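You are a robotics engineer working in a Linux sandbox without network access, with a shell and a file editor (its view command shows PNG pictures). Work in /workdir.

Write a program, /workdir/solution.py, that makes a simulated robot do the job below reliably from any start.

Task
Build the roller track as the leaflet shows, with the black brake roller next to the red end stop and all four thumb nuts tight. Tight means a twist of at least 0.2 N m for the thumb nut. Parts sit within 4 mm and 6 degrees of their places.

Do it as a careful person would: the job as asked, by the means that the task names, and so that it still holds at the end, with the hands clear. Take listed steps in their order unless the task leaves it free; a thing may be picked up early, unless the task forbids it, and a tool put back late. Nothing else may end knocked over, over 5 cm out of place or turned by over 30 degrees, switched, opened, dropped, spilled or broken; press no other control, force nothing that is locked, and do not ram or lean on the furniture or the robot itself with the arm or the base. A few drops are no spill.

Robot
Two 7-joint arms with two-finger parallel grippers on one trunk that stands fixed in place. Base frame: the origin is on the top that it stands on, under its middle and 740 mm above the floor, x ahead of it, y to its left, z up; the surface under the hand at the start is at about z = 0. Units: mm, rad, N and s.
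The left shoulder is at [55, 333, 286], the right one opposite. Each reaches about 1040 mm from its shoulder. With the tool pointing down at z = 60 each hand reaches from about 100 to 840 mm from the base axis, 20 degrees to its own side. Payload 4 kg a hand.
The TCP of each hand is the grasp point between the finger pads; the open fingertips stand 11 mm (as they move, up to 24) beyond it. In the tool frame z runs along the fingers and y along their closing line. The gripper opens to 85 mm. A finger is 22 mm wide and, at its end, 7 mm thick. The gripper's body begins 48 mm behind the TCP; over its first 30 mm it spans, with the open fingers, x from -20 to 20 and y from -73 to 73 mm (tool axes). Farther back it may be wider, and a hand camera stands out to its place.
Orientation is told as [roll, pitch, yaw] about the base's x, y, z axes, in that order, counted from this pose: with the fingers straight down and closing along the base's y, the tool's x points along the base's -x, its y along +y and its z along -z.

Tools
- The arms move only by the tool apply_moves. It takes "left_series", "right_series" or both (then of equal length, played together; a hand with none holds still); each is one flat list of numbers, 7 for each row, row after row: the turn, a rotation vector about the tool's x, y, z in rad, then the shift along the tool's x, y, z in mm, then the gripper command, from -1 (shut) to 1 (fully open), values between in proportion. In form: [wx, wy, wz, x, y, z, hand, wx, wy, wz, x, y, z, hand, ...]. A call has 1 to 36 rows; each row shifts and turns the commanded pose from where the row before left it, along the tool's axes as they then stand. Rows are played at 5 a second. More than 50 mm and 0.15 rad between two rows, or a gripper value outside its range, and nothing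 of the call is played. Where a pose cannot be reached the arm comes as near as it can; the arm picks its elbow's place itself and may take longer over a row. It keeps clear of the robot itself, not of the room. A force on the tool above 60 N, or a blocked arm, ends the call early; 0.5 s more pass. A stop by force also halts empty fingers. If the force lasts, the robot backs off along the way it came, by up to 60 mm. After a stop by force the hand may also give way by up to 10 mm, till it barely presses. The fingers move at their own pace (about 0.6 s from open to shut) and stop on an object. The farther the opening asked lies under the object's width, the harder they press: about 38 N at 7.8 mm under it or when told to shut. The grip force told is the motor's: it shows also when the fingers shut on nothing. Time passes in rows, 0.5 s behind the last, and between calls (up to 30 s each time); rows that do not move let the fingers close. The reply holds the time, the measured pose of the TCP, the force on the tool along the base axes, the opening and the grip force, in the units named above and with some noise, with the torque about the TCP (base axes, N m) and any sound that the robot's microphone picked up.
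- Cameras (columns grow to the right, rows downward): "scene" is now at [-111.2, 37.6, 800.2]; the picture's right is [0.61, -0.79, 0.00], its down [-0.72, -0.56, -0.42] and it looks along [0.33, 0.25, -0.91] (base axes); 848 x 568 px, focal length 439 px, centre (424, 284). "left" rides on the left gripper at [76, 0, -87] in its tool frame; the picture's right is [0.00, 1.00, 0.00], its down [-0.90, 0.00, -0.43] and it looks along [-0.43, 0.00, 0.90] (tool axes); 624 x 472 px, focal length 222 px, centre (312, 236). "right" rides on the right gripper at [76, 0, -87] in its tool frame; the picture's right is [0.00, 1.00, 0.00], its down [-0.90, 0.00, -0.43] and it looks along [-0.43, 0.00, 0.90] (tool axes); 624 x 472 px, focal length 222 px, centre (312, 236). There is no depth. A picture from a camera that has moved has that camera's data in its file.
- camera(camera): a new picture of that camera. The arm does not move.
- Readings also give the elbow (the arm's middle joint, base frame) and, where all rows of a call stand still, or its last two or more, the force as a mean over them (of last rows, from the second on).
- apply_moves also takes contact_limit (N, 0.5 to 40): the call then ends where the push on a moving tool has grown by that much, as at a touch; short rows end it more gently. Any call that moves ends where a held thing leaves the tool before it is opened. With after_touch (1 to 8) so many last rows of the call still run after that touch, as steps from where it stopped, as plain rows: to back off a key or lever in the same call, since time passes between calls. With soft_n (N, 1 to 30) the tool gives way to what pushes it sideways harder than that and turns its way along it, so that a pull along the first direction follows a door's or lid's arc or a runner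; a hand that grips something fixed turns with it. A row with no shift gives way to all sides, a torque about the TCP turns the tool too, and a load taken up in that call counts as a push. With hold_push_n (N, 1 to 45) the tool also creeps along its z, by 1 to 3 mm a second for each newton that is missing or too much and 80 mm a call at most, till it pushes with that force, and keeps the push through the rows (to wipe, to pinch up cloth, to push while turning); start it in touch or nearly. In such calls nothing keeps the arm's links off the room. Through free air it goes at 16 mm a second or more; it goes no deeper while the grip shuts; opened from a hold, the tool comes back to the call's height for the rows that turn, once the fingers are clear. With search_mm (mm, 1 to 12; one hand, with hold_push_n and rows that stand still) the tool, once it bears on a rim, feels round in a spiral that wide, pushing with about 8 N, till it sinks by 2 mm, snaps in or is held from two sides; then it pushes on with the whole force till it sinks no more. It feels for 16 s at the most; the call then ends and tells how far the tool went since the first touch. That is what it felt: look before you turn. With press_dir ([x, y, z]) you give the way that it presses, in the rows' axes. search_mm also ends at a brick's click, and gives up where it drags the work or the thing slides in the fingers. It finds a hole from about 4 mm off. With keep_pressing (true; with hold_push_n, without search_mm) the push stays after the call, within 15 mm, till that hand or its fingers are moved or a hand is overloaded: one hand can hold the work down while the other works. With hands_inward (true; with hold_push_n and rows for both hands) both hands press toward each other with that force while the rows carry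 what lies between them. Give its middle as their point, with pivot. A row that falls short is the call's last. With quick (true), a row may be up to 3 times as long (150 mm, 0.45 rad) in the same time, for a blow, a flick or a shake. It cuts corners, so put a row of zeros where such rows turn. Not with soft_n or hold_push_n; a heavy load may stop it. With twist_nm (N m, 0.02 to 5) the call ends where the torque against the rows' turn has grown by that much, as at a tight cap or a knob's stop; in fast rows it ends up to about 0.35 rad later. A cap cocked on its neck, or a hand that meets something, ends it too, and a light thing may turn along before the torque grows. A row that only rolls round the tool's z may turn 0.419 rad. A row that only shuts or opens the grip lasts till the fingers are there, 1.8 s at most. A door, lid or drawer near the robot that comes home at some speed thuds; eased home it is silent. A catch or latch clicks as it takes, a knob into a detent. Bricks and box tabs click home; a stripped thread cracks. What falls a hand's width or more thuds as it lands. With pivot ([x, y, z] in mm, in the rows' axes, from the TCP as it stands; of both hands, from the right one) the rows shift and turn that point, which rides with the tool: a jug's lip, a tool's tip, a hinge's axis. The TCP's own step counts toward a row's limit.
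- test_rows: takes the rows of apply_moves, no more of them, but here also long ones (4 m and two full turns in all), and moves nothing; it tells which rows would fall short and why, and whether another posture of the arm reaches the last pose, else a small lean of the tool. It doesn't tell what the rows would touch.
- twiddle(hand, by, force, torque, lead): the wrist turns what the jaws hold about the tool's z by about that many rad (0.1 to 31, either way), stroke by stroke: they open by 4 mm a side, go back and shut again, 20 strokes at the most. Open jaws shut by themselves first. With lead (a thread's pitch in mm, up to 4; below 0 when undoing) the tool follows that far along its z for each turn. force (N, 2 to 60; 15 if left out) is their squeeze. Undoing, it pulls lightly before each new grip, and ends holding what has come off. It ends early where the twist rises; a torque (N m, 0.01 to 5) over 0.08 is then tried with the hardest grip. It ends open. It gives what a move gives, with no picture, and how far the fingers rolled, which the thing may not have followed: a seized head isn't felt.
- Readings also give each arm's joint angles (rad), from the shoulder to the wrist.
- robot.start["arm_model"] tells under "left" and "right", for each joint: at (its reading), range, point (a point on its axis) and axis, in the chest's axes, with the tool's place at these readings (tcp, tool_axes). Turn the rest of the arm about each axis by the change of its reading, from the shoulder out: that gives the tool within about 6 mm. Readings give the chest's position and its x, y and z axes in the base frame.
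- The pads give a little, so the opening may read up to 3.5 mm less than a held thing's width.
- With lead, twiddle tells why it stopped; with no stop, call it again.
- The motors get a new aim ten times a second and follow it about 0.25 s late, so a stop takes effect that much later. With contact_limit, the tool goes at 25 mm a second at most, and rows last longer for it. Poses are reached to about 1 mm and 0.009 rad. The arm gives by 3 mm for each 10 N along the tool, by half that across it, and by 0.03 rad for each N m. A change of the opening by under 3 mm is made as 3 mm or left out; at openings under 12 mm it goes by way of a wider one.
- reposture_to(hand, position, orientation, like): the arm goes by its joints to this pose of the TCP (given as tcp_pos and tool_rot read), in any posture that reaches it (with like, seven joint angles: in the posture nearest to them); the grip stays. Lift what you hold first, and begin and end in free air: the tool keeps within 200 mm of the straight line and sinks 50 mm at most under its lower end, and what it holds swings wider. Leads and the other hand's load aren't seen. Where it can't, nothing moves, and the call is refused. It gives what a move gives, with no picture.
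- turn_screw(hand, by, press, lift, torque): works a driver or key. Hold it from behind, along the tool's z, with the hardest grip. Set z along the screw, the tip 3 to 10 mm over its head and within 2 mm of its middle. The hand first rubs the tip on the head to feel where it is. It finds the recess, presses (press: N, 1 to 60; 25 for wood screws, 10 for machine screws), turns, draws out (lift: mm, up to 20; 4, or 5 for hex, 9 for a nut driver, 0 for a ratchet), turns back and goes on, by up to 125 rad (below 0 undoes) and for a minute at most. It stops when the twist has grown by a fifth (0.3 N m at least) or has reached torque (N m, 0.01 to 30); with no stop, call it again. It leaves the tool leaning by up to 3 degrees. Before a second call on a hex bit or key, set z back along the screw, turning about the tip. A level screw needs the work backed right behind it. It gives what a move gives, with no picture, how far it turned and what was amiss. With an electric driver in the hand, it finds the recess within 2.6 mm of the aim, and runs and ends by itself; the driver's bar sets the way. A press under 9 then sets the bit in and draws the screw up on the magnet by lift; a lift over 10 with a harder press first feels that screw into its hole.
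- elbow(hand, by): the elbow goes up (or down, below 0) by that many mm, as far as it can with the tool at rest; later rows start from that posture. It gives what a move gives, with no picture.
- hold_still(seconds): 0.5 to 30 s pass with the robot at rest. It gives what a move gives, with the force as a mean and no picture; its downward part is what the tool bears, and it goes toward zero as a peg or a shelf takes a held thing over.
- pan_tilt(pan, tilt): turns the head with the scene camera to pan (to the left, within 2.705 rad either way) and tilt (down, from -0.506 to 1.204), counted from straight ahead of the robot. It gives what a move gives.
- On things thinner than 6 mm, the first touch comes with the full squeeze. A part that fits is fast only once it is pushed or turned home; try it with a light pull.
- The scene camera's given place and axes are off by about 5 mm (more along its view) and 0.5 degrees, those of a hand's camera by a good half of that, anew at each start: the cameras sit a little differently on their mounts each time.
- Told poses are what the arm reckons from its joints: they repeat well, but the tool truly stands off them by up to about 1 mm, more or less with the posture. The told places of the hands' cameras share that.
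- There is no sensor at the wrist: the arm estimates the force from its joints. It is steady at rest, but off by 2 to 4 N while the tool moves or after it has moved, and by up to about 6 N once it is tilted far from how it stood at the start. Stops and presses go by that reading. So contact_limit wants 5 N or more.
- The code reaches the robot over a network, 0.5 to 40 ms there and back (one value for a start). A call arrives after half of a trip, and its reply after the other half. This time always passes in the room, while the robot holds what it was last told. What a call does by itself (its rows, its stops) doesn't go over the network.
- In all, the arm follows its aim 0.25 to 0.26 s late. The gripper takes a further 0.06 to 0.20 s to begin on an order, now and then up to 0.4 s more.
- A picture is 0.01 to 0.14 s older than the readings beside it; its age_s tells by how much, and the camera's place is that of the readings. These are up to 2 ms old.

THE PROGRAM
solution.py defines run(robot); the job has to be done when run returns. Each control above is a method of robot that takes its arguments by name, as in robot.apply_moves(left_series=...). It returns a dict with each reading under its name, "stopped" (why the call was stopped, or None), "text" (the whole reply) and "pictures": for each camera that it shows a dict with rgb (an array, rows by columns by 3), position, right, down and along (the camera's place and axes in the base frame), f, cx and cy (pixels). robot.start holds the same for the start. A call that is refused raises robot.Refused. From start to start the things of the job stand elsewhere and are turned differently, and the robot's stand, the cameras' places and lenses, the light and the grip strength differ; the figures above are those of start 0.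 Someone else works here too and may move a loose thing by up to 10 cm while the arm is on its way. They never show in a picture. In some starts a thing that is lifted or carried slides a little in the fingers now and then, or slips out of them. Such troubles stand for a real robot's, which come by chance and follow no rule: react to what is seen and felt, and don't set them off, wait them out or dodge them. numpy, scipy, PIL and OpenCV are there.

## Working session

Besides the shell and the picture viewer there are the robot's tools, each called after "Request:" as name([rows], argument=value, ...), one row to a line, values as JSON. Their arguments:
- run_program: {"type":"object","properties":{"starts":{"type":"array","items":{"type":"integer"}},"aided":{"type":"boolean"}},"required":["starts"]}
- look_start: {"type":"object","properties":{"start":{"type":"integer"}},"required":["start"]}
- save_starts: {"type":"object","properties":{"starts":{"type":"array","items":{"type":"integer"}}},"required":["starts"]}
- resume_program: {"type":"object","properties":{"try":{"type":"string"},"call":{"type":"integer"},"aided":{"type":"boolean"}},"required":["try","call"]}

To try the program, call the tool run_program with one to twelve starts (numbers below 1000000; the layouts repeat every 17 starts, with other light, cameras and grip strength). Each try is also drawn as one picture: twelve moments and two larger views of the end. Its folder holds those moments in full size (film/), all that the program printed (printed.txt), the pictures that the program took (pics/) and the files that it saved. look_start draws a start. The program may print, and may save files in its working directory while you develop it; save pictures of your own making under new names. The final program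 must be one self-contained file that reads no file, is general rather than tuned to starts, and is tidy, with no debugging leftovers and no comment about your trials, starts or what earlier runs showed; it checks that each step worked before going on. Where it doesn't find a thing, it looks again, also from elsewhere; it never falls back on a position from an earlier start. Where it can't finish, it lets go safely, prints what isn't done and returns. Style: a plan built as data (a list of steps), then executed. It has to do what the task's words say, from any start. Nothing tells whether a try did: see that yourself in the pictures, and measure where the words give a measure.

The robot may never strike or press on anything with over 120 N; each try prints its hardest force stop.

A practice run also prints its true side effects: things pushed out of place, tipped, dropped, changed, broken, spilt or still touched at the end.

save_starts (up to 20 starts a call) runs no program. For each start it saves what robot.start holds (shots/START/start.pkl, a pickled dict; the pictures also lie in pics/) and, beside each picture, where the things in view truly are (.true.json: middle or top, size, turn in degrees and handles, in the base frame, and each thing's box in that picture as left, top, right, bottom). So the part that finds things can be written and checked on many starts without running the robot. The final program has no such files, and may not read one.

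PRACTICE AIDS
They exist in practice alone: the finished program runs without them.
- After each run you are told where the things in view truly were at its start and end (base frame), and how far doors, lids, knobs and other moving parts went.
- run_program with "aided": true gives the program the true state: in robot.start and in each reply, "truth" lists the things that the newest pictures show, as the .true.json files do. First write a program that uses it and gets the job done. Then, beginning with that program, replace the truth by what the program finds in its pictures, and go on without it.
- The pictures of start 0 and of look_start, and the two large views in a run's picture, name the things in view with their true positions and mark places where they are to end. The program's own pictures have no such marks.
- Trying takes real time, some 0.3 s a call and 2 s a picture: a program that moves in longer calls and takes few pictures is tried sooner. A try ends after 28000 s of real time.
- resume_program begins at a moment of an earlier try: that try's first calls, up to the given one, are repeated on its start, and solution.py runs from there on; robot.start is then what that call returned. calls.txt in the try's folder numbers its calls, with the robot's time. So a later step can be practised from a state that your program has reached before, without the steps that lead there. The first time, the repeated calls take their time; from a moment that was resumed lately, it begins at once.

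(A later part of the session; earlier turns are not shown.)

```bash
cd /workdir && ls && wc -l src/*.py && cat src/10_base.py src/15_shapes.py
```

```text
_res.py
a1.py
a2.py
a3.py
a4.py
a5.py
a6.py
a7.py
a8.py
build.py
c13.pkl
c13b.pkl
cs.py
dev.py
dv.py
e1.py
ed.py
ev.py
frames.pkl
geo.py
lay.pkl
lay.py
lg.sh
m1.py
m7.pkl
mock.py
mont.py
pics
res.py
runs
shots
sol.py
solution.py
src
src_013
start0
state007.pkl
t1.py
t10.py
t2.py
t3.py
t4.py
t5.py
t6.py
t7.py
t8.py
t9.py
v
x1.py
x2.py
x3.py
x4.py
xlib.py
   94 src/10_base.py
  117 src/15_shapes.py
  122 src/20_view.py
   94 src/30_search.py
  174 src/40_fit.py
   49 src/45_room.py
  234 src/50_arm.py
  625 src/60_job.py
 1509 total
"""Build the roller track: rollers, brake roller, end stop, guide rails and thumb nuts.

The frame is found in the pictures and serves to calibrate each hand's camera. Each part is then
measured where it lies, again in the fingers, and once more in its place. Units: mm, rad, N.
"""
from collections import deque
from contextlib import suppress
from dataclasses import dataclass, replace
from functools import cached_property
from itertools import groupby, islice, product

import cv2
import numpy as np
from scipy.sparse.csgraph import dijkstra
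from scipy.spatial.transform import Rotation

HANDS = ("left", "right")
UP = np.array([0.0, 0.0, 1.0])
TOOL_DOWN = np.diag([-1.0, 1.0, -1.0])


class Trouble(Exception):
    """A step did not work out."""


# ---------------------------------------------------------------- poses

def turn(vector):
    return cv2.Rodrigues(np.asarray(vector, float))[0]


def turn_vector(matrix):
    return Rotation.from_matrix(matrix).as_rotvec()


def wrap(angle):
    return (angle + np.pi) % (2 * np.pi) - np.pi


def pose(position, rotation=np.eye(3)):
    matrix = np.eye(4)
    matrix[:3, :3], matrix[:3, 3] = rotation, position
    return matrix


def flat_pose(x, y, z, yaw=0.0):
    return pose([x, y, z], turn(UP * yaw))


def tool_pose(x, y, z, yaw, lean=0.0):
    """Fingers down. The camera's side is opposite to yaw; lean swings it over the fingers."""
    return pose([x, y, z], turn(UP * yaw) @ turn([0, lean, 0]) @ TOOL_DOWN)


def inverse(matrix):
    return pose(-matrix[:3, :3].T @ matrix[:3, 3], matrix[:3, :3].T)


def apply(matrix, points):
    return np.asarray(points, float) @ matrix[:3, :3].T + matrix[:3, 3]


def nudge(step):
    """The pose of a shift and a turn, given as six numbers."""
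    return pose(step[:3], turn(step[3:6]))


def raised(matrix, by):
    return pose(UP * by) @ matrix


def heading(matrix):
    """Direction of the pose's x axis in plan."""
    return np.arctan2(matrix[1, 0], matrix[0, 0])


def tool_yaw(matrix):
    return np.arctan2(-matrix[..., 0, 1], matrix[..., 1, 1])


def apart(a, b):
    """Distance of two poses in plan."""
    return np.hypot(*(a[:2, 3] - b[:2, 3]))


def angle_between(a, b):
    return np.linalg.norm(turn_vector(a[:3, :3].T @ b[:3, :3]))


def ride(poses, points):
    """The points as each of several poses carries them."""
    return points @ np.swapaxes(poses[:, :3, :3], 1, 2) + poses[:, None, :3, 3]


# ---------------------------------------------------------------- the kit (mm)

def box(x0, x1, y0, y1, z0, z1):
    return np.array([[x, y, z] for x in (x0, x1) for y in (y0, y1) for z in (z0, z1)], float)


def rod(radius, start, end, axis):
    """Corners of a cylinder along the x (0) or z (2) axis."""
    angles = np.linspace(0, 2 * np.pi, 32, endpoint=False)
    rim = radius * np.stack([np.cos(angles), np.sin(angles)], 1)
    return np.vstack([np.insert(rim, axis, at, 1) for at in (start, end)])


def grid(xs, ys, zs):
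    return np.array([[x, y, z] for x in xs for y in ys for z in zs], float)


# The frame's x runs toward the end stop; its origin is on the table.
BAR_Y, BAR_TOP, BAR_END = 69.0, 40.0, 169.5
SLOTS = (-125.0, -75.0, -25.0, 25.0, 75.0, 115.0)
STUD_X, STUD_Y, STUD_TOP = 152.0, 68.0, 62.0
STUDS = [(x, y) for x in (-STUD_X, STUD_X) for y in (-STUD_Y, STUD_Y)]
TEETH = list(zip([-BAR_END] + [x + 5.2 for x in SLOTS], [x - 5.2 for x in SLOTS] + [BAR_END]))
FRAME_TOPS = [box(x0, x1, y - 10, y + 10, BAR_TOP, BAR_TOP)[::2]
              for x0, x1 in TEETH for y in (-BAR_Y, BAR_Y)]
FRAME_MODEL = [("metal", FRAME_TOPS, [])]
STUD_MODEL = [("neutral", [np.vstack([rod(2.8, 50, STUD_TOP - 3, 2), rod(1.4, STUD_TOP, STUD_TOP, 2)])], [rod(4, 48, 48, 2)])]


@dataclass(frozen=True, eq=False)
class Part:
    """A kind of part. Its origin is its middle, and its x runs along it."""
    name: str
    colour: str
    solids: list         # what shows of it in that colour
    half: tuple          # half length, width and height of its body
    levels: tuple        # heights of its middle where it may lie: first as laid out, then on the frame
    held_width: float
    opening: float       # of the fingers on their way to it
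    tip_level: float     # of the fingertips when they hold it
    offsets: tuple = (0,)    # of the grip along it, toward the hand's camera; the first is the best
    symmetry: int = 2        # equal positions in a full turn

    def model(self, eye):
        """(colour, solids, solids that hide them) for a camera at eye, in the part's axes."""
        if self is NUT:
            return [(self.colour, self.solids, [rod(13.4, -8, -4, 2)]), ("brass", [rod(5.55, 8, 8, 2)], [])]
        if self in ROLLERS and abs(eye[0]) > self.half[0] + 2:
            face = [rod(14, *[np.copysign(self.half[0], eye[0])] * 2, 0)]
            return [(self.colour, self.solids, face), ("not_" + self.colour, face, [])]
        return [(self.colour, self.solids, [])]

    @cached_property
    def body(self):
        length, width, height = self.half
        return self.solids + [rod(width, -height, height, 2)] * (self is NUT)

    @cached_property
    def spheres(self):
        """Rows of x, y, z and radius that cover it."""
        length = 0 if self is NUT else max(self.half[0] - 8, 62)
        return np.array([[x, 0, 0, max(self.half[1:])] for x in np.linspace(-length, length, int(length / 12) + 2)])

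    @cached_property
    def turns(self):
        return np.array([flat_pose(0, 0, 0, 2 * np.pi * k / self.symmetry) for k in range(self.symmetry)])

    def grip(self, offset, lean):
        """The tool's pose in the part's axes."""
        return (tool_pose(-offset, 0, self.tip_level + 6 + 9 * abs(np.sin(lean)), 0, lean)
                @ flat_pose(0, 0, 6 - finger_tip(self.held_width)))


ROLLER = Part("track roller", "blue", [rod(13.9, -53.6, 53.6, 0)], (53.6, 14, 14), (20, 32, 48), 28, 33.5, -8)
BRAKE = Part("brake roller", "black", ROLLER.solids, ROLLER.half, ROLLER.levels, 28, 33.5, -8)
ROLLERS = (ROLLER, BRAKE)
STOP = Part("end stop", "red", [box(-55.3, 55.3, -8, 8, -26, 24.7), box(-72, 72, -4, 4, -14, -1.3)],
            (55, 8, 26), (26, 40, 56), 16, 28, 3)
RAIL = Part("guide rail", "yellow",
            [box(-165.3, 165.3, -10.5, 10.5, -16, -8.2), box(-107.6, 107.6, -5.5, 5.5, -9, 15.5)],
            (165, 10, 16), (16, 56, 72), 12, 24, -4, offsets=(55, 78, 30))
NUT = Part("thumb nut", "nut", [rod(13.4, 8, 8, 2)], (13, 13, 8), (8, 48, 62), 26, 36, -4, symmetry=16)

# The hand camera in the tool's axes, as it is meant to be mounted.
MOUNT = pose([76.2, 0, -86.5], turn([0, -0.4448, 0]) @ turn([0, 0, np.pi / 2]))
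UPPER_ARM, FOREARM, WRIST = 420.8, 314.3, 309.5    # from the shoulder to the elbow, to the wrist, to the TCP


def finger_tip(width):
    """How far the fingertips stand beyond the TCP."""
    return np.sqrt(57.5 ** 2 - (width / 2 - 5.7) ** 2) - 33


def gripper_solids(width):
    half, tip = width / 2, finger_tip(width)
    solids = [box(-38, 38, -22, 22, -80, -66), box(-30, 30, -38, 38, -80, -64)]
    for side in (-1, 1):
        def link(x, y0, y1, z0, z1):
            return box(-x, x, side * y0, side * y1, z0, z1)
        solids += [link(11.5, half - 0.5, half + 8, tip - 38, tip + 0.5),
                   np.vstack([link(14, half, half + 12, tip - 34, tip - 30),
                              link(14, half, half + 32, tip - 57, tip - 46)]),
                   np.vstack([link(20, half, half + 14, tip - 46, tip - 39), link(20, 6, 22, -78, -76)]),
                   np.vstack([link(14, half + 10, half + 32, tip - 57, tip - 46), link(14, 25, 69, -88, -66)])]
    return solids


def hand_spheres(width):
    """Rows of x, y, z and radius that cover the gripper, its camera and the wrist."""
    half, tip = width / 2, finger_tip(width)
    rows = [[0, 0, -z, 47] for z in range(100, 320, 40)] + [[80, 0, -97, 28], [48, 0, -112, 30]]
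    for side in (-1, 1):
        rows += [[0, side * (half + 4), tip - 9, 12], [0, side * (half + 4), tip - 28, 12],
                 [0, side * (half + 15), tip - 51, 19], [0, side * 46, -76, 23], [45, side * 18, -165, 34]]
    return np.array(rows, float)
```

```bash
cd /workdir && cat src/20_view.py src/30_search.py src/40_fit.py
```

```text
# ---------------------------------------------------------------- pictures

HUES = {"blue": (-1, 0, 1), "not_blue": (1, 0, -1), "yellow": (1, 0, -1), "red": (1, -1, 0)}


def ramp(value, low, high):
    return np.clip((value - low) / (high - low), 0, 1)


class View:
    """A picture with its camera's pose and with colour maps that take the green mat as reference."""

    def __init__(self, picture, tcp=None, width=None, mount=MOUNT):
        """A hand's picture comes with the TCP's position, the opening and the camera's true mount."""
        axes = Rotation.from_matrix(np.stack([picture[name] for name in ("right", "down", "along")], 1))
        self.camera, self.tool, self.width = pose(picture["position"], axes.as_matrix()), None, width
        if tcp is not None:
            self.tool = pose(tcp, axes.as_matrix() @ MOUNT[:3, :3].T)
            self.camera = self.tool @ mount
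        self.focal = picture["f"]
        self.centre = np.array([picture["cx"], picture["cy"]]) - 0.5
        self.rgb = np.asarray(picture["rgb"], np.float32)
        self.shape = self.rgb.shape[:2]
        self.found = {}       # part: where it lies in this picture
        self.outdated = []    # places that a later picture has shown

    def project(self, points, camera=None):
        local = apply(inverse(self.camera if camera is None else camera), points)
        return self.centre + self.focal * local[..., :2] / np.maximum(local[..., 2:], 1e-3)

    def on_level(self, pixels, z):
        plane = (np.asarray(pixels, float) - self.centre) / self.focal
        ray = np.concatenate([plane, np.ones_like(plane[..., :1])], -1) @ self.camera[:3, :3].T
        return self.camera[:3, 3] + ray * (z - self.camera[2, 3]) / np.minimum(ray[..., 2:], -1e-3)

    @staticmethod
    def sample(image, pixels):
        """Bilinear values at an array (rows, columns, 2) of pixels; zero outside the picture."""
        pixels = np.clip(pixels, -9, 9999).astype(np.float32)
        return cv2.remap(image, pixels[..., 0], pixels[..., 1], cv2.INTER_LINEAR)

    def values(self, image, points):
        return self.sample(image, self.project(points)[None])[0]

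    @cached_property
    def smooth(self):
        return cv2.GaussianBlur(self.rgb, (0, 0), 0.7)

    @cached_property
    def tones(self):
        """Logarithmic redness, blueness and brightness; all three are zero on the mat."""
        log = np.log(self.smooth + 4)
        tones = np.stack([log[..., 0] - log[..., 1], log[..., 2] - log[..., 1], log[..., 1]], -1)
        few = tones[::3, ::3].reshape(-1, 3)
        mat = np.array([-0.29, -0.12, 4.7])
        for spread in ([0.13, 0.13, 1.0], [0.06, 0.06, 0.8], [0.05, 0.05, 0.7]):
            near = (np.abs(few - mat) < spread).all(1)
            if near.sum() > 200:
                mat = np.median(few[near], 0)
        return np.moveaxis(tones - mat.astype(np.float32), -1, 0)

    @cached_property
    def free(self):
        """One where the gripper does not hide the scene."""
        free = np.ones(self.shape, np.float32)
        if self.tool is not None:
            for solid in gripper_solids(self.width):
                hull = cv2.convexHull(self.project(apply(self.tool, solid)).astype(np.float32))
                cv2.fillConvexPoly(free, np.round(hull).astype(np.int32), 0)
        return free

    @cached_property
    def mat(self):
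        red, blue, light = self.tones
        return ramp(np.hypot(red, blue), 0.19, 0.11) * ramp(light, -1.6, -1.2)

    @cached_property
    def neutral(self):
        red, blue, _ = self.tones
        return ramp(np.hypot(red - 0.24, blue - 0.16), 0.21, 0.12)

    @cached_property
    def metal(self):
        return self.neutral * ramp(self.tones[2], -0.7, -0.4)

    @cached_property
    def black(self):
        return self.neutral * ramp(self.tones[2], -0.15, -0.5)

    @cached_property
    def yellow(self):
        red, blue, _ = self.tones
        return ramp(blue, -0.2, -0.5) * ramp(red, 0.85, 0.65) * ramp(red, 0.1, 0.25)

    @cached_property
    def red(self):
        return ramp(self.tones[0], 0.6, 0.9)

    @cached_property
    def blue(self):
        return ramp(self.tones[1], 0.33, 0.5) * ramp(self.tones[0], 0.3, 0.15)

    @cached_property
    def nut(self):
        return self.neutral * ramp(self.tones[2], 0.5, 0.1)

    @cached_property
    def brass(self):
        red, blue, light = self.tones
        return ramp(blue - 0.3 * ramp(light, 0.3, 0.7), 0.02, -0.2) * ramp(red, 0.15, 0.3)

    def colour(self, name):
        return 1 - getattr(self, name[4:]) if name.startswith("not_") else getattr(self, name)

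    @staticmethod
    def contrast(name, inside, outside):
        """Strength of an edge of that colour. Strong colours go by hue alone, which shadows don't mislead."""
        if name not in HUES:
            return np.linalg.norm(inside - outside, axis=-1)
        return np.maximum((inside - outside) @ HUES[name], 0)


# ---------------------------------------------------------------- coarse search in plan

class Window:
    """A rectangle of the table, cut into cells; rows are x and columns y."""

    def __init__(self, x, y, half_x, half_y, cell=4.0):
        self.cell = cell
        self.xs, self.ys = np.arange(x - half_x, x + half_x, cell), np.arange(y - half_y, y + half_y, cell)
        self.points = grid(self.xs, self.ys, [0]).reshape(len(self.xs), len(self.ys), 3)

    def show(self, view, image, z):
        """The image as seen from above on the level z."""
        return view.sample(image * view.free, view.project(self.points + UP * z))

    def values(self, cells, points):
        index = np.round((points[..., :2] - self.points[0, 0, :2]) / self.cell).astype(int)
        return cells[np.clip(index[..., 0], 0, len(self.xs) - 1), np.clip(index[..., 1], 0, len(self.ys) - 1)]

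    def inside(self, placed, half_x, half_y):
        local = np.abs(apply(inverse(placed), self.points))
        return (local[..., 0] < half_x) & (local[..., 1] < half_y)

    def pale(self, views, z):
        """One where the views show something pale, minus one where they show the mat."""
        seen = sum(self.show(view, np.ones(view.shape, np.float32), z) for view in views)
        return sum(self.show(view, view.metal - view.mat, z) for view in views) / np.maximum(seen, 1)

    def best_places(self, cells, pattern, yaws, count=1, spacing=30.0):
        """Slide and turn a pattern, a list of (points, weight), over a map. Returns (score, pose) pairs."""
        reach = int(max(np.hypot(*points[:, :2].T).max() for points, _ in pattern) / self.cell) + 2
        best = np.full(cells.shape, -9.0, np.float32)
        best_yaw = np.zeros_like(best)
        for yaw in yaws:
            kernel = np.zeros((2 * reach + 1,) * 2, np.float32)
            for points, weight in pattern:
                index = np.round(apply(flat_pose(0, 0, 0, yaw), points)[:, :2] / self.cell).astype(int) + reach
                np.add.at(kernel, tuple(index.T), weight / len(points))
            score = cv2.filter2D(cells, -1, kernel, borderType=cv2.BORDER_CONSTANT)
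            best_yaw[score > best] = yaw
            best = np.maximum(best, score)
        places = []
        for _ in range(count):
            i, j = np.unravel_index(best.argmax(), best.shape)
            places.append((float(best[i, j]), flat_pose(self.xs[i], self.ys[j], 0, float(best_yaw[i, j]))))
            best[self.inside(places[-1][1], *np.broadcast_to(spacing, 2))] = -9
        return places


TABLE = Window(350, 100, 550, 1000)


def search_frame(views):
    along = np.arange(-165, 166, 3)
    bars = grid(along, (-75, -69, -63, 63, 69, 75), [0])
    beside = np.vstack([grid(along, (-96, -90, 90, 96), [0]), grid(along[14:-14], (-44, -38, 38, 44), [0]),
                        grid((-190, -184, 184, 190), np.arange(-78, 79, 3), [0])])
    pattern = [(bars, 0.5), (beside, -0.5)]
    return TABLE.best_places(TABLE.pale(views, BAR_TOP), pattern, np.radians(np.arange(0, 180, 2)))[0]


def search_leaflets(views, window, frame, back, count):
    """The middles of the lower edges of leaflets; their x points into them. back: bearing of the wall."""
    along = np.arange(-205, 206, 4)
    pattern = [(grid((4, 10, 16, 30), along, [0]), 0.4), (grid((-16, -10, -4), along, [0]), -0.4),
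               (grid((4, 10), (-202, -196, -190, 190, 196, 202), [0]), 0.1),
               (grid((0, 6), (-232, -226, -220, 220, 226, 232), [0]), -0.1)]
    pale = window.pale(views, 0) * ~window.inside(frame, 180, 88)
    return window.best_places(pale, pattern, back + np.radians(np.arange(-30, 31, 2)), count, (400, 300))


def search_nuts(view):
    """Likely places of nuts as (score, pose): they show as a brass spot within a grey ring."""
    _, _, stats, centres = cv2.connectedComponentsWithStats((view.brass * view.free > 0.4).astype(np.uint8))
    tops = view.on_level(centres[1:][stats[1:, cv2.CC_STAT_AREA] >= 4], 2 * NUT.half[2])
    grey = view.nut * view.free
    places = [(view.values(grey, top + rod(10.5, 0, 0, 2)).mean(), flat_pose(*top[:2], NUT.half[2])) for top in tops]
    return sorted(places, key=lambda place: -place[0])[:8]


def search_part(view, part, window, allowed):
    """Likely places of a long part as (score, pose), the best first. allowed: the cells where it may lie."""
    level = part.levels[0]
    colour = window.show(view, view.colour(part.colour), level)
    cells = np.where(allowed, colour / np.maximum(colour + window.show(view, view.mat, level), 0.8), 0)
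    length, width, _ = part.half
    along, across = np.arange(-length + 4, length - 3, 2.0), np.linspace(-0.6, 0.6, 5) * width
    ends = np.array([-16, -11, 11, 16]) + np.array([-1, -1, 1, 1]) * max(length, 58)
    pattern = [(grid(along, across, [0]), 1.0), (grid(ends, across, [0]), -0.4),
               (grid(along, (-20, 20) if part in ROLLERS else (-26, -22, 22, 26), [0]), -0.6)]
    yaws = np.arange(0, np.pi, min(0.1, 6 / length))
    places = window.best_places(cells.astype(np.float32), pattern, yaws, 8, (1.6 * length, width + 10))
    return [(score, raised(place, level)) for score, place in places]


# ---------------------------------------------------------------- fitting outlines

def hulls_of(view, solids, placed, camera=None):
    """For each convex solid in front of the camera: its outline's corners in the model and in pixels."""
    to_camera = inverse(view.camera if camera is None else camera) @ placed
    for solid in solids:
        if apply(to_camera, solid)[:, 2].min() > 15:
            pixels = view.project(apply(placed, solid), camera)
            order = cv2.convexHull(pixels.astype(np.float32), returnPoints=False)[:, 0]
            yield solid[order], pixels[order]


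def silhouette(view, things, grow=0):
    """Mask of (solids, pose) pairs."""
    mask = np.zeros(view.shape, np.float32)
    for solids, placed in things:
        for _, pixels in hulls_of(view, solids, placed):
            cv2.fillConvexPoly(mask, np.round(np.clip(pixels, -9999, 9999) * 8).astype(np.int32), 1, shift=3)
    return cv2.dilate(mask, np.ones((2 * grow + 1,) * 2, np.uint8)) if grow else mask


def outline(view, solids, placed, clear, spacing=3.0):
    """Points along the visible outline of a model, with their outward normals in the picture."""
    hulls = list(hulls_of(view, solids, placed))
    points, normals, owners = [np.zeros((0, 3))], [np.zeros((0, 2))], [np.zeros(0, int)]
    for index, (corners, pixels) in enumerate(hulls):
        sides = np.roll(pixels, -1, 0) - pixels
        lengths = np.hypot(*sides.T) + 1e-9
        marks = np.concatenate([[0], np.cumsum(lengths)])
        at = np.arange(spacing / 2, marks[-1], max(spacing, marks[-1] / 600))
        side = np.searchsorted(marks, at) - 1
        share = ((at - marks[side]) / lengths[side])[:, None]
        points.append(corners[side] * (1 - share) + np.roll(corners, -1, 0)[side] * share)
        normals.append(sides[side, ::-1] * [1, -1] / lengths[side, None])
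        owners.append(np.full(len(at), index))
    points, normals, owners = map(np.concatenate, (points, normals, owners))
    if not len(points):
        return points, normals
    at = view.project(apply(placed, points))
    keep = view.sample(clear, at[None])[0] > 0.99
    keep &= (at > 4).all(1) & (at < np.array(view.shape[::-1]) - 5).all(1)
    for index, (_, pixels) in enumerate(hulls):
        sides = np.roll(pixels, -1, 0) - pixels
        outward = sides[:, ::-1] * [1, -1] / (np.hypot(*sides.T)[:, None] + 1e-9)
        covered = ((at + normals) @ outward.T - (pixels * outward).sum(1)).max(1) < 0
        keep &= ~covered | (owners == index)
    return points[keep], normals[keep]


class Edges:
    """Where the outline of a model was met in one picture."""

    def __init__(self, view, solids, placed, colour, reach, hidden=None):
        clear = view.free if hidden is None else view.free * (1 - hidden)
        clear = cv2.erode(clear, np.ones((5, 5), np.uint8))
        points, normals = outline(view, solids, placed, clear)
        self.view, self.expected = view, len(points)
        self.points, self.normals, self.targets = points, normals, normals
        if not len(points):
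            return
        steps = np.arange(-reach - 2.5, reach + 2.6, 0.5)
        pixels = view.project(apply(placed, points))
        lines = pixels[:, None] + steps[None, :, None] * normals[:, None]
        tint = view.sample(view.smooth, lines)
        slope = view.contrast(colour, tint[:, 4:-6], tint[:, 6:-4])
        member, shown = view.sample(view.colour(colour), lines), view.sample(clear, lines)
        inside, outside = member[:, 1:-9], member[:, 9:-1]
        score = np.sqrt(slope) * inside * (1 - outside * (0.6 if colour == "metal" else 1.0)) * shown[:, 5:-5]
        score *= 1 - 0.4 * (steps[5:-5] / reach) ** 2
        rows, best = np.arange(len(points)), score.argmax(1)
        good = score[rows, best] > 0.9
        last = slope.shape[1] - 2
        for _ in range(2):
            best = np.clip(best, 1, last)
            best = best + np.stack([slope[rows, best + k] for k in (-1, 0, 1)]).argmax(0) - 1
        best = np.clip(best, 1, last)
        left, middle, right = (slope[rows, best + k] for k in (-1, 0, 1))
        fine = np.clip(0.5 * (left - right) / np.minimum(left - 2 * middle + right, -1e-6), -1, 1)
        found = pixels + (steps[5:-5][best] + 0.5 * fine)[:, None] * normals
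        self.points, self.normals, self.targets = points[good], normals[good], found[good]

    def misfit(self, placed, camera=None):
        return ((self.view.project(apply(placed, self.points), camera) - self.targets) * self.normals).sum(1)

    def hits(self, placed, camera=None):
        return int((np.abs(self.misfit(placed, camera)) < 1.0).sum())


def solve(misfit, spread, start, scale, worth=150):
    """Robust least squares for parameters that are expected within spread of zero.

    Neighbouring edge points share their errors, so all together count as worth points at most."""
    x = np.array(start, float) / spread
    for _ in range(5):
        residual = misfit(x * spread)
        slopes = np.stack([misfit((x + 1e-3 * unit) * spread) - residual for unit in np.eye(len(x))], 1) / 1e-3
        weight = worth / max(worth, len(residual)) / (1 + (residual / scale) ** 2) ** 1.5
        x -= np.linalg.solve((slopes.T * weight) @ slopes + np.eye(len(x)), slopes.T @ (weight * residual) + x)
    return x * spread


def fit(view, model, guess, spread, reaches=(8, 5, 3, 2), hidden=()):
    """Refine a pose. spread: six expected errors in the model's axes; hidden: (solids, pose) in the way.

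    Returns the pose, and the share of its visible outline that the picture bears out."""
    spread = np.maximum(spread, 1e-5)
    covered = silhouette(view, hidden, 1)
    step, edges = np.zeros(6), []
    for reach in reaches:
        placed = guess @ nudge(step)
        edges = [Edges(view, solids, placed, colour, reach, np.maximum(covered, silhouette(view, [(before, placed)])))
                 for colour, solids, before in model]
        step = solve(lambda x: np.concatenate([e.misfit(guess @ nudge(x)) for e in edges]), spread, step, reach / 3)
    placed = guess @ nudge(step)
    return placed, sum(e.hits(placed) for e in edges) / (8 + sum(e.expected for e in edges))


def fit_part(view, part, guess, spread, reaches=(8, 5, 3, 2), hidden=()):
    return fit(view, part.model(apply(inverse(guess), view.camera[:3, 3])), guess, spread, reaches, hidden)


def slid(view, part, placed, reach, hidden=()):
    """Slide a long part along itself to where its shape covers the most of its colour."""
    evidence = (view.colour(part.colour) - 0.5) * view.free * (1 - silhouette(view, hidden))
    poses = [placed @ flat_pose(shift, 0, 0) for shift in sorted(np.arange(-reach, reach + 1, 3.0), key=abs)]
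    scores = np.array([(silhouette(view, [(part.solids, moved)]) * evidence).sum() for moved in poses])
    return poses[np.argmax(scores > scores.max() - 0.005 * abs(scores.max()) - 1)]


def filling(view, part, placed, hidden=()):
    """How much of the part's visible shape has its colour."""
    shape = silhouette(view, [(part.solids, placed)]) * view.free * (1 - silhouette(view, hidden))
    colour = np.maximum(view.nut, view.brass) if part is NUT else view.colour(part.colour)
    return float((shape * colour).sum() / (shape.sum() + 3))


def stop_end_votes(views, frame):
    """Above zero if the narrow last tooth is at the frame's +x end."""
    votes = 0.0
    for view in views:
        slope = np.hypot(*[np.linalg.norm(np.gradient(view.smooth, axis=k), axis=2) for k in (0, 1)])
        for x, sign in ((109.8, 1), (-130.2, 1), (-109.8, -1), (130.2, -1)):
            for y in (-BAR_Y, BAR_Y):
                points = apply(frame, grid(x + np.arange(-1.5, 1.6, 0.5), y + np.arange(-6, 7, 2), [BAR_TOP]))
                if view.values(view.free, points).min() > 0.9:
                    votes += sign * (np.log(2 + view.values(slope, points).reshape(7, 7).mean(1).max()) - 2)
    return votes


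def calibrate(views, frame, doubt):
    """Find the error of a hand camera's mount together with the frame's pose, which is doubt mm off."""
    spread = np.array([4, 4, 7, 0.006, 0.006, 0.006, doubt, doubt, 0.3, 1e-4, 1e-4, doubt / 200]
                      + [0.3, 0.3, 0.3, 7e-4, 7e-4, 7e-4] * len(views))
    start = [view.camera for view in views]
    x, edges = np.zeros(len(spread)), []

    def cameras(x):
        return [camera @ nudge(x[:6]) @ nudge(x[12 + 6 * i:18 + 6 * i]) for i, camera in enumerate(start)]

    def misfit(x):
        placed = frame @ nudge(x[6:12])
        return np.concatenate([e.misfit(placed, camera) for e, camera in zip(edges, cameras(x))])

    for reach in (10, 8, 5, 3, 2, 2):
        edges = [Edges(view, FRAME_TOPS, frame @ nudge(x[6:12]), "metal", reach) for view in views]
        x = solve(misfit, spread, x, reach / 3, 200 * len(views))
        for view, camera in zip(views, cameras(x)):
            view.camera = camera
    share = (np.abs(misfit(x)) < 1).sum() / max(1, sum(e.expected for e in edges))
    for view, camera in zip(views, start):
        view.camera = camera
    return nudge(x[:6]), frame @ nudge(x[6:12]), share
```

```bash
cd /workdir && cat src/45_room.py src/50_arm.py
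```

```text
# ---------------------------------------------------------------- what stands in the way

class Room:
    """Tall things that hands and loads keep clear of, and the cells where the mat is bare."""

    def __init__(self, shoulders):
        self.posts = np.array([[*shoulder[:2], 52.0] for shoulder in shoulders] + [[10.0, 0.0, 55.0]])
        self.leaflets = []
        self.wall = None
        self.bare = np.zeros(TABLE.points.shape[:2], np.float32)

    def note(self, view):
        """Mat that a view shows is bare; right under a hand's camera, what is not mat is taken."""
        mat = TABLE.show(view, view.mat, 0)
        if view.tool is not None:
            eye = view.camera[:3, 3]
            below = np.linalg.norm(TABLE.points[..., :2] - eye[:2], axis=2) < 0.75 * eye[2]
            self.bare[below & (TABLE.show(view, np.ones(view.shape, np.float32), 0) > 0.99)] = 0
        self.bare = np.maximum(self.bare, mat)

    def find_wall(self, frame):
        """The wall runs along the frame, at the far edge of the mat."""
        back = heading(frame) + np.pi / 2
        if np.cos(back) < 0:
            back = wrap(back + np.pi)
        depth = apply(inverse(flat_pose(0, 0, 0, back)), TABLE.points[self.bare > 0.8])[:, 0]
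        self.wall = flat_pose(0, 0, 0, back) @ flat_pose(np.percentile(depth, 99.7), 0, 0)

    def to_wall(self, points):
        return -apply(inverse(self.wall), points)[..., 0]

    def distance(self, points):
        gaps = [self.to_wall(points)]
        gaps += [np.hypot(points[..., 0] - x, points[..., 1] - y) - radius for x, y, radius in self.posts]
        for leaflet in self.leaflets:
            x, y, z = np.moveaxis(apply(inverse(leaflet), points), -1, 0)
            section = np.maximum(0.342 * z + 0.94 * (np.abs(x - 96) - 96), z - 265)
            beside = np.abs(y) - 210
            gaps.append(np.where((section > 0) & (beside > 0), np.hypot(section, beside), np.maximum(section, beside)))
        return np.min(gaps, 0)

    def clearance(self, tools, spheres):
        """For each tool pose, the least gap between the spheres that ride on it and anything tall."""
        return (self.distance(ride(tools, spheres[:, :3])) - spheres[:, 3]).min(1)

    def is_bare(self, points):
        return TABLE.values(self.bare, points) > 0.4


# ---------------------------------------------------------------- arms

def between(a, b, step=40.0, angle=0.13):
    """Poses along the straight way from a to b, without a."""
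    spin = turn_vector(a[:3, :3].T @ b[:3, :3])
    shift = b[:3, 3] - a[:3, 3]
    count = int(max(1, np.ceil(np.linalg.norm(shift) / step), np.ceil(np.linalg.norm(spin) / angle)))
    return [pose(a[:3, 3] + shift * k / count, a[:3, :3] @ turn(spin * k / count)) for k in range(1, count + 1)]


def row_count(a, b):
    """How many rows lead from one polar place to another; see Arm.polar."""
    radius, bearing, z, spin, roll, pitch = np.moveaxis(b - a, -1, 0)
    shift = np.sqrt(radius ** 2 + (bearing * np.maximum(a[..., 0], b[..., 0])) ** 2 + z ** 2)
    return np.maximum(shift / 45, np.sqrt((bearing + spin) ** 2 + roll ** 2 + pitch ** 2) / 0.135)


def polar_line(a, b, density=1.0):
    return np.linspace(a, b, int(np.ceil(row_count(a, b) * density + 1e-6)) + 1)[1:]


class Arm:
    """One arm: its commanded pose, its readings and its camera."""

    def __init__(self, robot, name, readings):
        self.robot, self.name, self.readings = robot, name, readings
        self.side = 1 if name == "left" else -1
        axis = np.array([*robot.start["arm_model"][name]["point"][0][:2], 0.0])
        self.shoulder = axis + robot.start["chest position"]
        self.aim, self.opening, self.mount = self.tool, 85.0, MOUNT
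        self.first_view = View(robot.start["pictures"][name], self.reading("tcp_pos"), self.width)
        self.load = None      # (part, its pose in the tool's axes)
        self.parked = False

    def reading(self, key):
        return self.readings[f"{self.name}_{key}"]

    @property
    def tool(self):
        rotation = Rotation.from_euler("xyz", self.reading("tool_rot")).as_matrix()
        return pose(self.reading("tcp_pos"), rotation @ TOOL_DOWN)

    @property
    def width(self):
        return self.reading("width")

    @property
    def spheres(self):
        if self.load is None:
            return hand_spheres(self.opening)
        return loaded_spheres(*self.load)

    def holds(self, part):
        return abs(self.width - part.held_width) < 3.5 and self.reading("finger_force") > 8

    def series(self, poses, start, openings=None):
        rows = []
        for goal, opening in zip(poses, openings or [self.opening] * len(poses)):
            step = inverse(start) @ goal
            rows += [*turn_vector(step[:3, :3]), *step[:3, 3], np.clip(opening / 42.5 - 1, -1, 1)]
            start = goal
        return {f"{self.name}_series": [float(value) for value in rows]}

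    def play(self, poses, openings=None, **options):
        """Pass through the poses, one a row. Returns why the arm stopped early, if it did."""
        for first in range(0, len(poses), 36):
            rows = slice(first, first + 36)
            series = self.series(poses[rows], self.aim, openings and openings[rows])
            self.readings.update(self.robot.apply_moves(**series, **options))
            self.aim, last = self.tool, poses[rows][-1]
            if self.readings["stopped"]:
                return self.readings["stopped"]
            if "out of reach" in self.readings["text"]:
                if np.linalg.norm((self.aim - last)[:3, 3]) > 15 or angle_between(self.aim, last) > 0.1:
                    return "out of reach"
            elif "hold_push_n" not in options:
                self.aim = last
        return None

    def follow(self, poses):
        """Move through free air."""
        stopped = self.play(poses)
        if stopped:
            raise Trouble(stopped)

    def line(self, goal, step=30.0):
        self.follow(between(self.aim, goal, step))

    def ease(self, goal):
        """Move gently, until the hand meets something."""
        return self.play(between(self.aim, goal, 5.0), contact_limit=12)

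    def lower(self, z):
        return self.ease(raised(self.aim, z - self.tool[2, 3]))

    def is_caught(self):
        """Pull the load up gently, to feel whether something holds it."""
        return bool(self.ease(raised(self.aim, 12)))

    def sink(self, z):
        """Lower the load to a height; where it meets a rim, press and feel round for the way in."""
        self.lower(z - 2)
        for search in ({}, {"search_mm": 4}):
            if self.tool[2, 3] > z + 3 and self.holds(self.load[0]):
                self.play([self.aim] * 4, hold_push_n=8, press_dir=(-self.aim[2, :3]).tolist(), **search)
        return self.tool[2, 3] - z

    def reach_down(self, z):
        """Lower the open fingers to a height; they may brush against something on the way."""
        for _ in range(2):
            self.lower(z)
            if self.tool[2, 3] < z + 3:
                return
        raise Trouble("the fingers came down on something")

    def grip(self, opening):
        self.opening = opening
        self.play([self.aim])

    def settle(self, goal, near, points=((-20, 0, 20), (20, 0, 20))):
        """Go to a pose in free air until points that ride on the tool are near enough in plan."""
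        self.line(goal)
        for attempt in range(7):
            off = np.linalg.norm((apply(self.tool, points) - apply(goal, points))[:, :2], axis=1).max()
            if off < near * (1 + attempt / 6):
                return
            target = self.aim @ inverse(self.tool) @ goal    # the joints only answer to steps of some size
            self.follow(between(self.aim, target @ nudge([0, 0, -3, 0.015, 0.015, 0.025])) + [target] * 2)
        if off > 3:
            raise Trouble("the hand did not come to its place")

    def look(self):
        picture = self.robot.camera(camera=self.name)["pictures"][self.name]
        return View(picture, self.reading("tcp_pos"), self.width, self.mount)

    def sees(self, tools, points):
        """For each tool pose, the share of the points that the hand's camera would show."""
        view = self.first_view
        local = ride(np.linalg.inv(tools @ self.mount), points)
        return view.sample(view.free, view.project(local, np.eye(4))).mean(1)

    # Around its shoulder the hand is placed by radius, bearing, height, yaw from the bearing, and two tilts.
    def polar(self, tools):
        x, y = (tools[:, :2, 3] - self.shoulder[:2]).T
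        bearing, yaw = np.arctan2(y, x), tool_yaw(tools)
        tilt = turn_vector(Rotation.from_rotvec(np.outer(-yaw, UP)).as_matrix() @ tools[:, :3, :3] @ TOOL_DOWN)
        return np.column_stack([np.hypot(x, y), bearing, tools[:, 2, 3], (yaw - bearing) % (2 * np.pi), tilt[:, :2]])

    def polar_now(self):
        place = self.polar(self.aim[None])[0]
        by_wrist = np.pi - self.side * self.reading("joint angles")[6]
        place[3] = by_wrist + wrap(place[3] - by_wrist)
        return place

    def from_polar(self, places):
        radius, bearing, z, spin, roll, pitch = np.asarray(places, float).T
        rotation = Rotation.from_rotvec(np.outer(bearing + spin, UP)) \
            * Rotation.from_rotvec(np.column_stack([roll, pitch, 0 * z]))
        tools = np.tile(np.eye(4), (len(z), 1, 1))
        tools[:, :3, :3] = rotation.as_matrix() @ TOOL_DOWN
        tools[:, :2, 3] = self.shoulder[:2] + np.column_stack([np.cos(bearing), np.sin(bearing)]) * radius[:, None]
        tools[:, 2, 3] = z
        return tools

    def leeway(self, tools):
        """How far each pose lies within the arm's range: one or more is comfortable, below zero is out."""
        wrist = tools[:, :3, 3] - WRIST * tools[:, :3, 2] - self.shoulder
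        reach, bearing = np.linalg.norm(wrist, axis=1), np.arctan2(wrist[:, 1], wrist[:, 0])
        spin = (tool_yaw(tools) - bearing) % (2 * np.pi)
        upright = np.arctan2(np.hypot(*wrist[:, :2].T), wrist[:, 2]) - np.arccos(np.minimum(
            (UPPER_ARM ** 2 + reach ** 2 - FOREARM ** 2) / (2 * UPPER_ARM * reach), 1))
        return np.min([np.maximum(upright / 0.2, 0.1), (reach - 256) / 60, (724 - reach) / 60, (np.hypot(*wrist[:, :2].T) - 160) / 60,
                       (np.pi - 0.2 - np.abs(spin - np.pi)) / 0.6, (2.7 - np.abs(bearing)) / 0.3], 0)

    def can_pass(self, poses):
        """Ask the robot whether the hand can go through these poses, by way of free air."""
        places = np.vstack([self.polar_now(), self.polar(np.array(poses))])
        way = np.vstack([polar_line(a, b, 0.3) for a, b in zip(places, places[1:])])[:36]
        try:
            return "fall short" not in self.robot.test_rows(**self.series(self.from_polar(way), self.aim))["text"]
        except self.robot.Refused:
            return True


# ---------------------------------------------------------------- ways and grips

def loaded_spheres(part, hold):
    return np.vstack([hand_spheres(part.held_width), np.column_stack([apply(hold, part.spheres[:, :3]), part.spheres[:, 3]])])


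def effort(arm, room, tools, spheres):
    """Cost of each pose: zero where it is easy, infinite where it is out of reach or touches something tall."""
    leeway, gap = arm.leeway(tools), room.clearance(tools, spheres)
    cost = ramp(leeway, 1, 0) ** 2 + 2 * ramp(gap, 40, 0) ** 2
    return np.where((leeway > 0) & (gap > 4), cost, np.inf)


def route(arm, room, start, goal):
    """Poses along a short, low way between two polar places that keeps clear of everything tall."""
    ends, spheres = np.array([start, goal]), arm.spheres
    gaps, leeway = room.clearance(arm.from_polar(ends), spheres), arm.leeway(arm.from_polar(ends)).min()

    def allowed(places):
        tools = arm.from_polar(places)
        needed = np.minimum((gaps + 6 * row_count(places[:, None], ends)).min(1), 30) - 2
        return (room.clearance(tools, spheres) > needed) & (arm.leeway(tools) > min(leeway, 0) - 0.05)

    random = np.random.default_rng(0)
    for count in (0, 80, 400):
        vias = start + random.random((count, 6)) * (goal - start)
        vias += random.normal(size=(count, 6)) * [80, 0.25, 0, 0.6, 0, 0]
        vias[::3, 0] = random.uniform(165, 300, len(vias[::3]))
        vias[:, 2] += random.exponential(count / 4, count) * (random.random(count) < 0.5)
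        vias = vias[(np.abs(vias[:, 3] - np.pi) < np.pi) & (vias[:, 2] < 430)]
        nodes = np.vstack([ends, vias[allowed(vias)]]) if count else ends
        costs = row_count(nodes[:, None], nodes) + 1.5 + (nodes[:, None, 2] + nodes[:, 2] - ends[:, 2].sum()).clip(0) / 60
        clear = set()
        for _ in range(4 * count + 1):
            lengths, after = dijkstra(costs, indices=1, return_predecessors=True)
            if np.isinf(lengths[0]):
                break
            legs = [(0, after[0])]
            while legs[-1][1] != 1:
                legs.append((legs[-1][1], after[legs[-1][1]]))
            for i, j in set(legs) - clear:
                if allowed(polar_line(nodes[i], nodes[j], 2)).all():
                    clear.add((i, j))
                else:
                    costs[i, j] = costs[j, i] = np.inf
            if clear.issuperset(legs):
                return list(arm.from_polar(np.vstack([polar_line(nodes[i], nodes[j]) for i, j in legs])))
    raise Trouble("no clear way for the arm")
```

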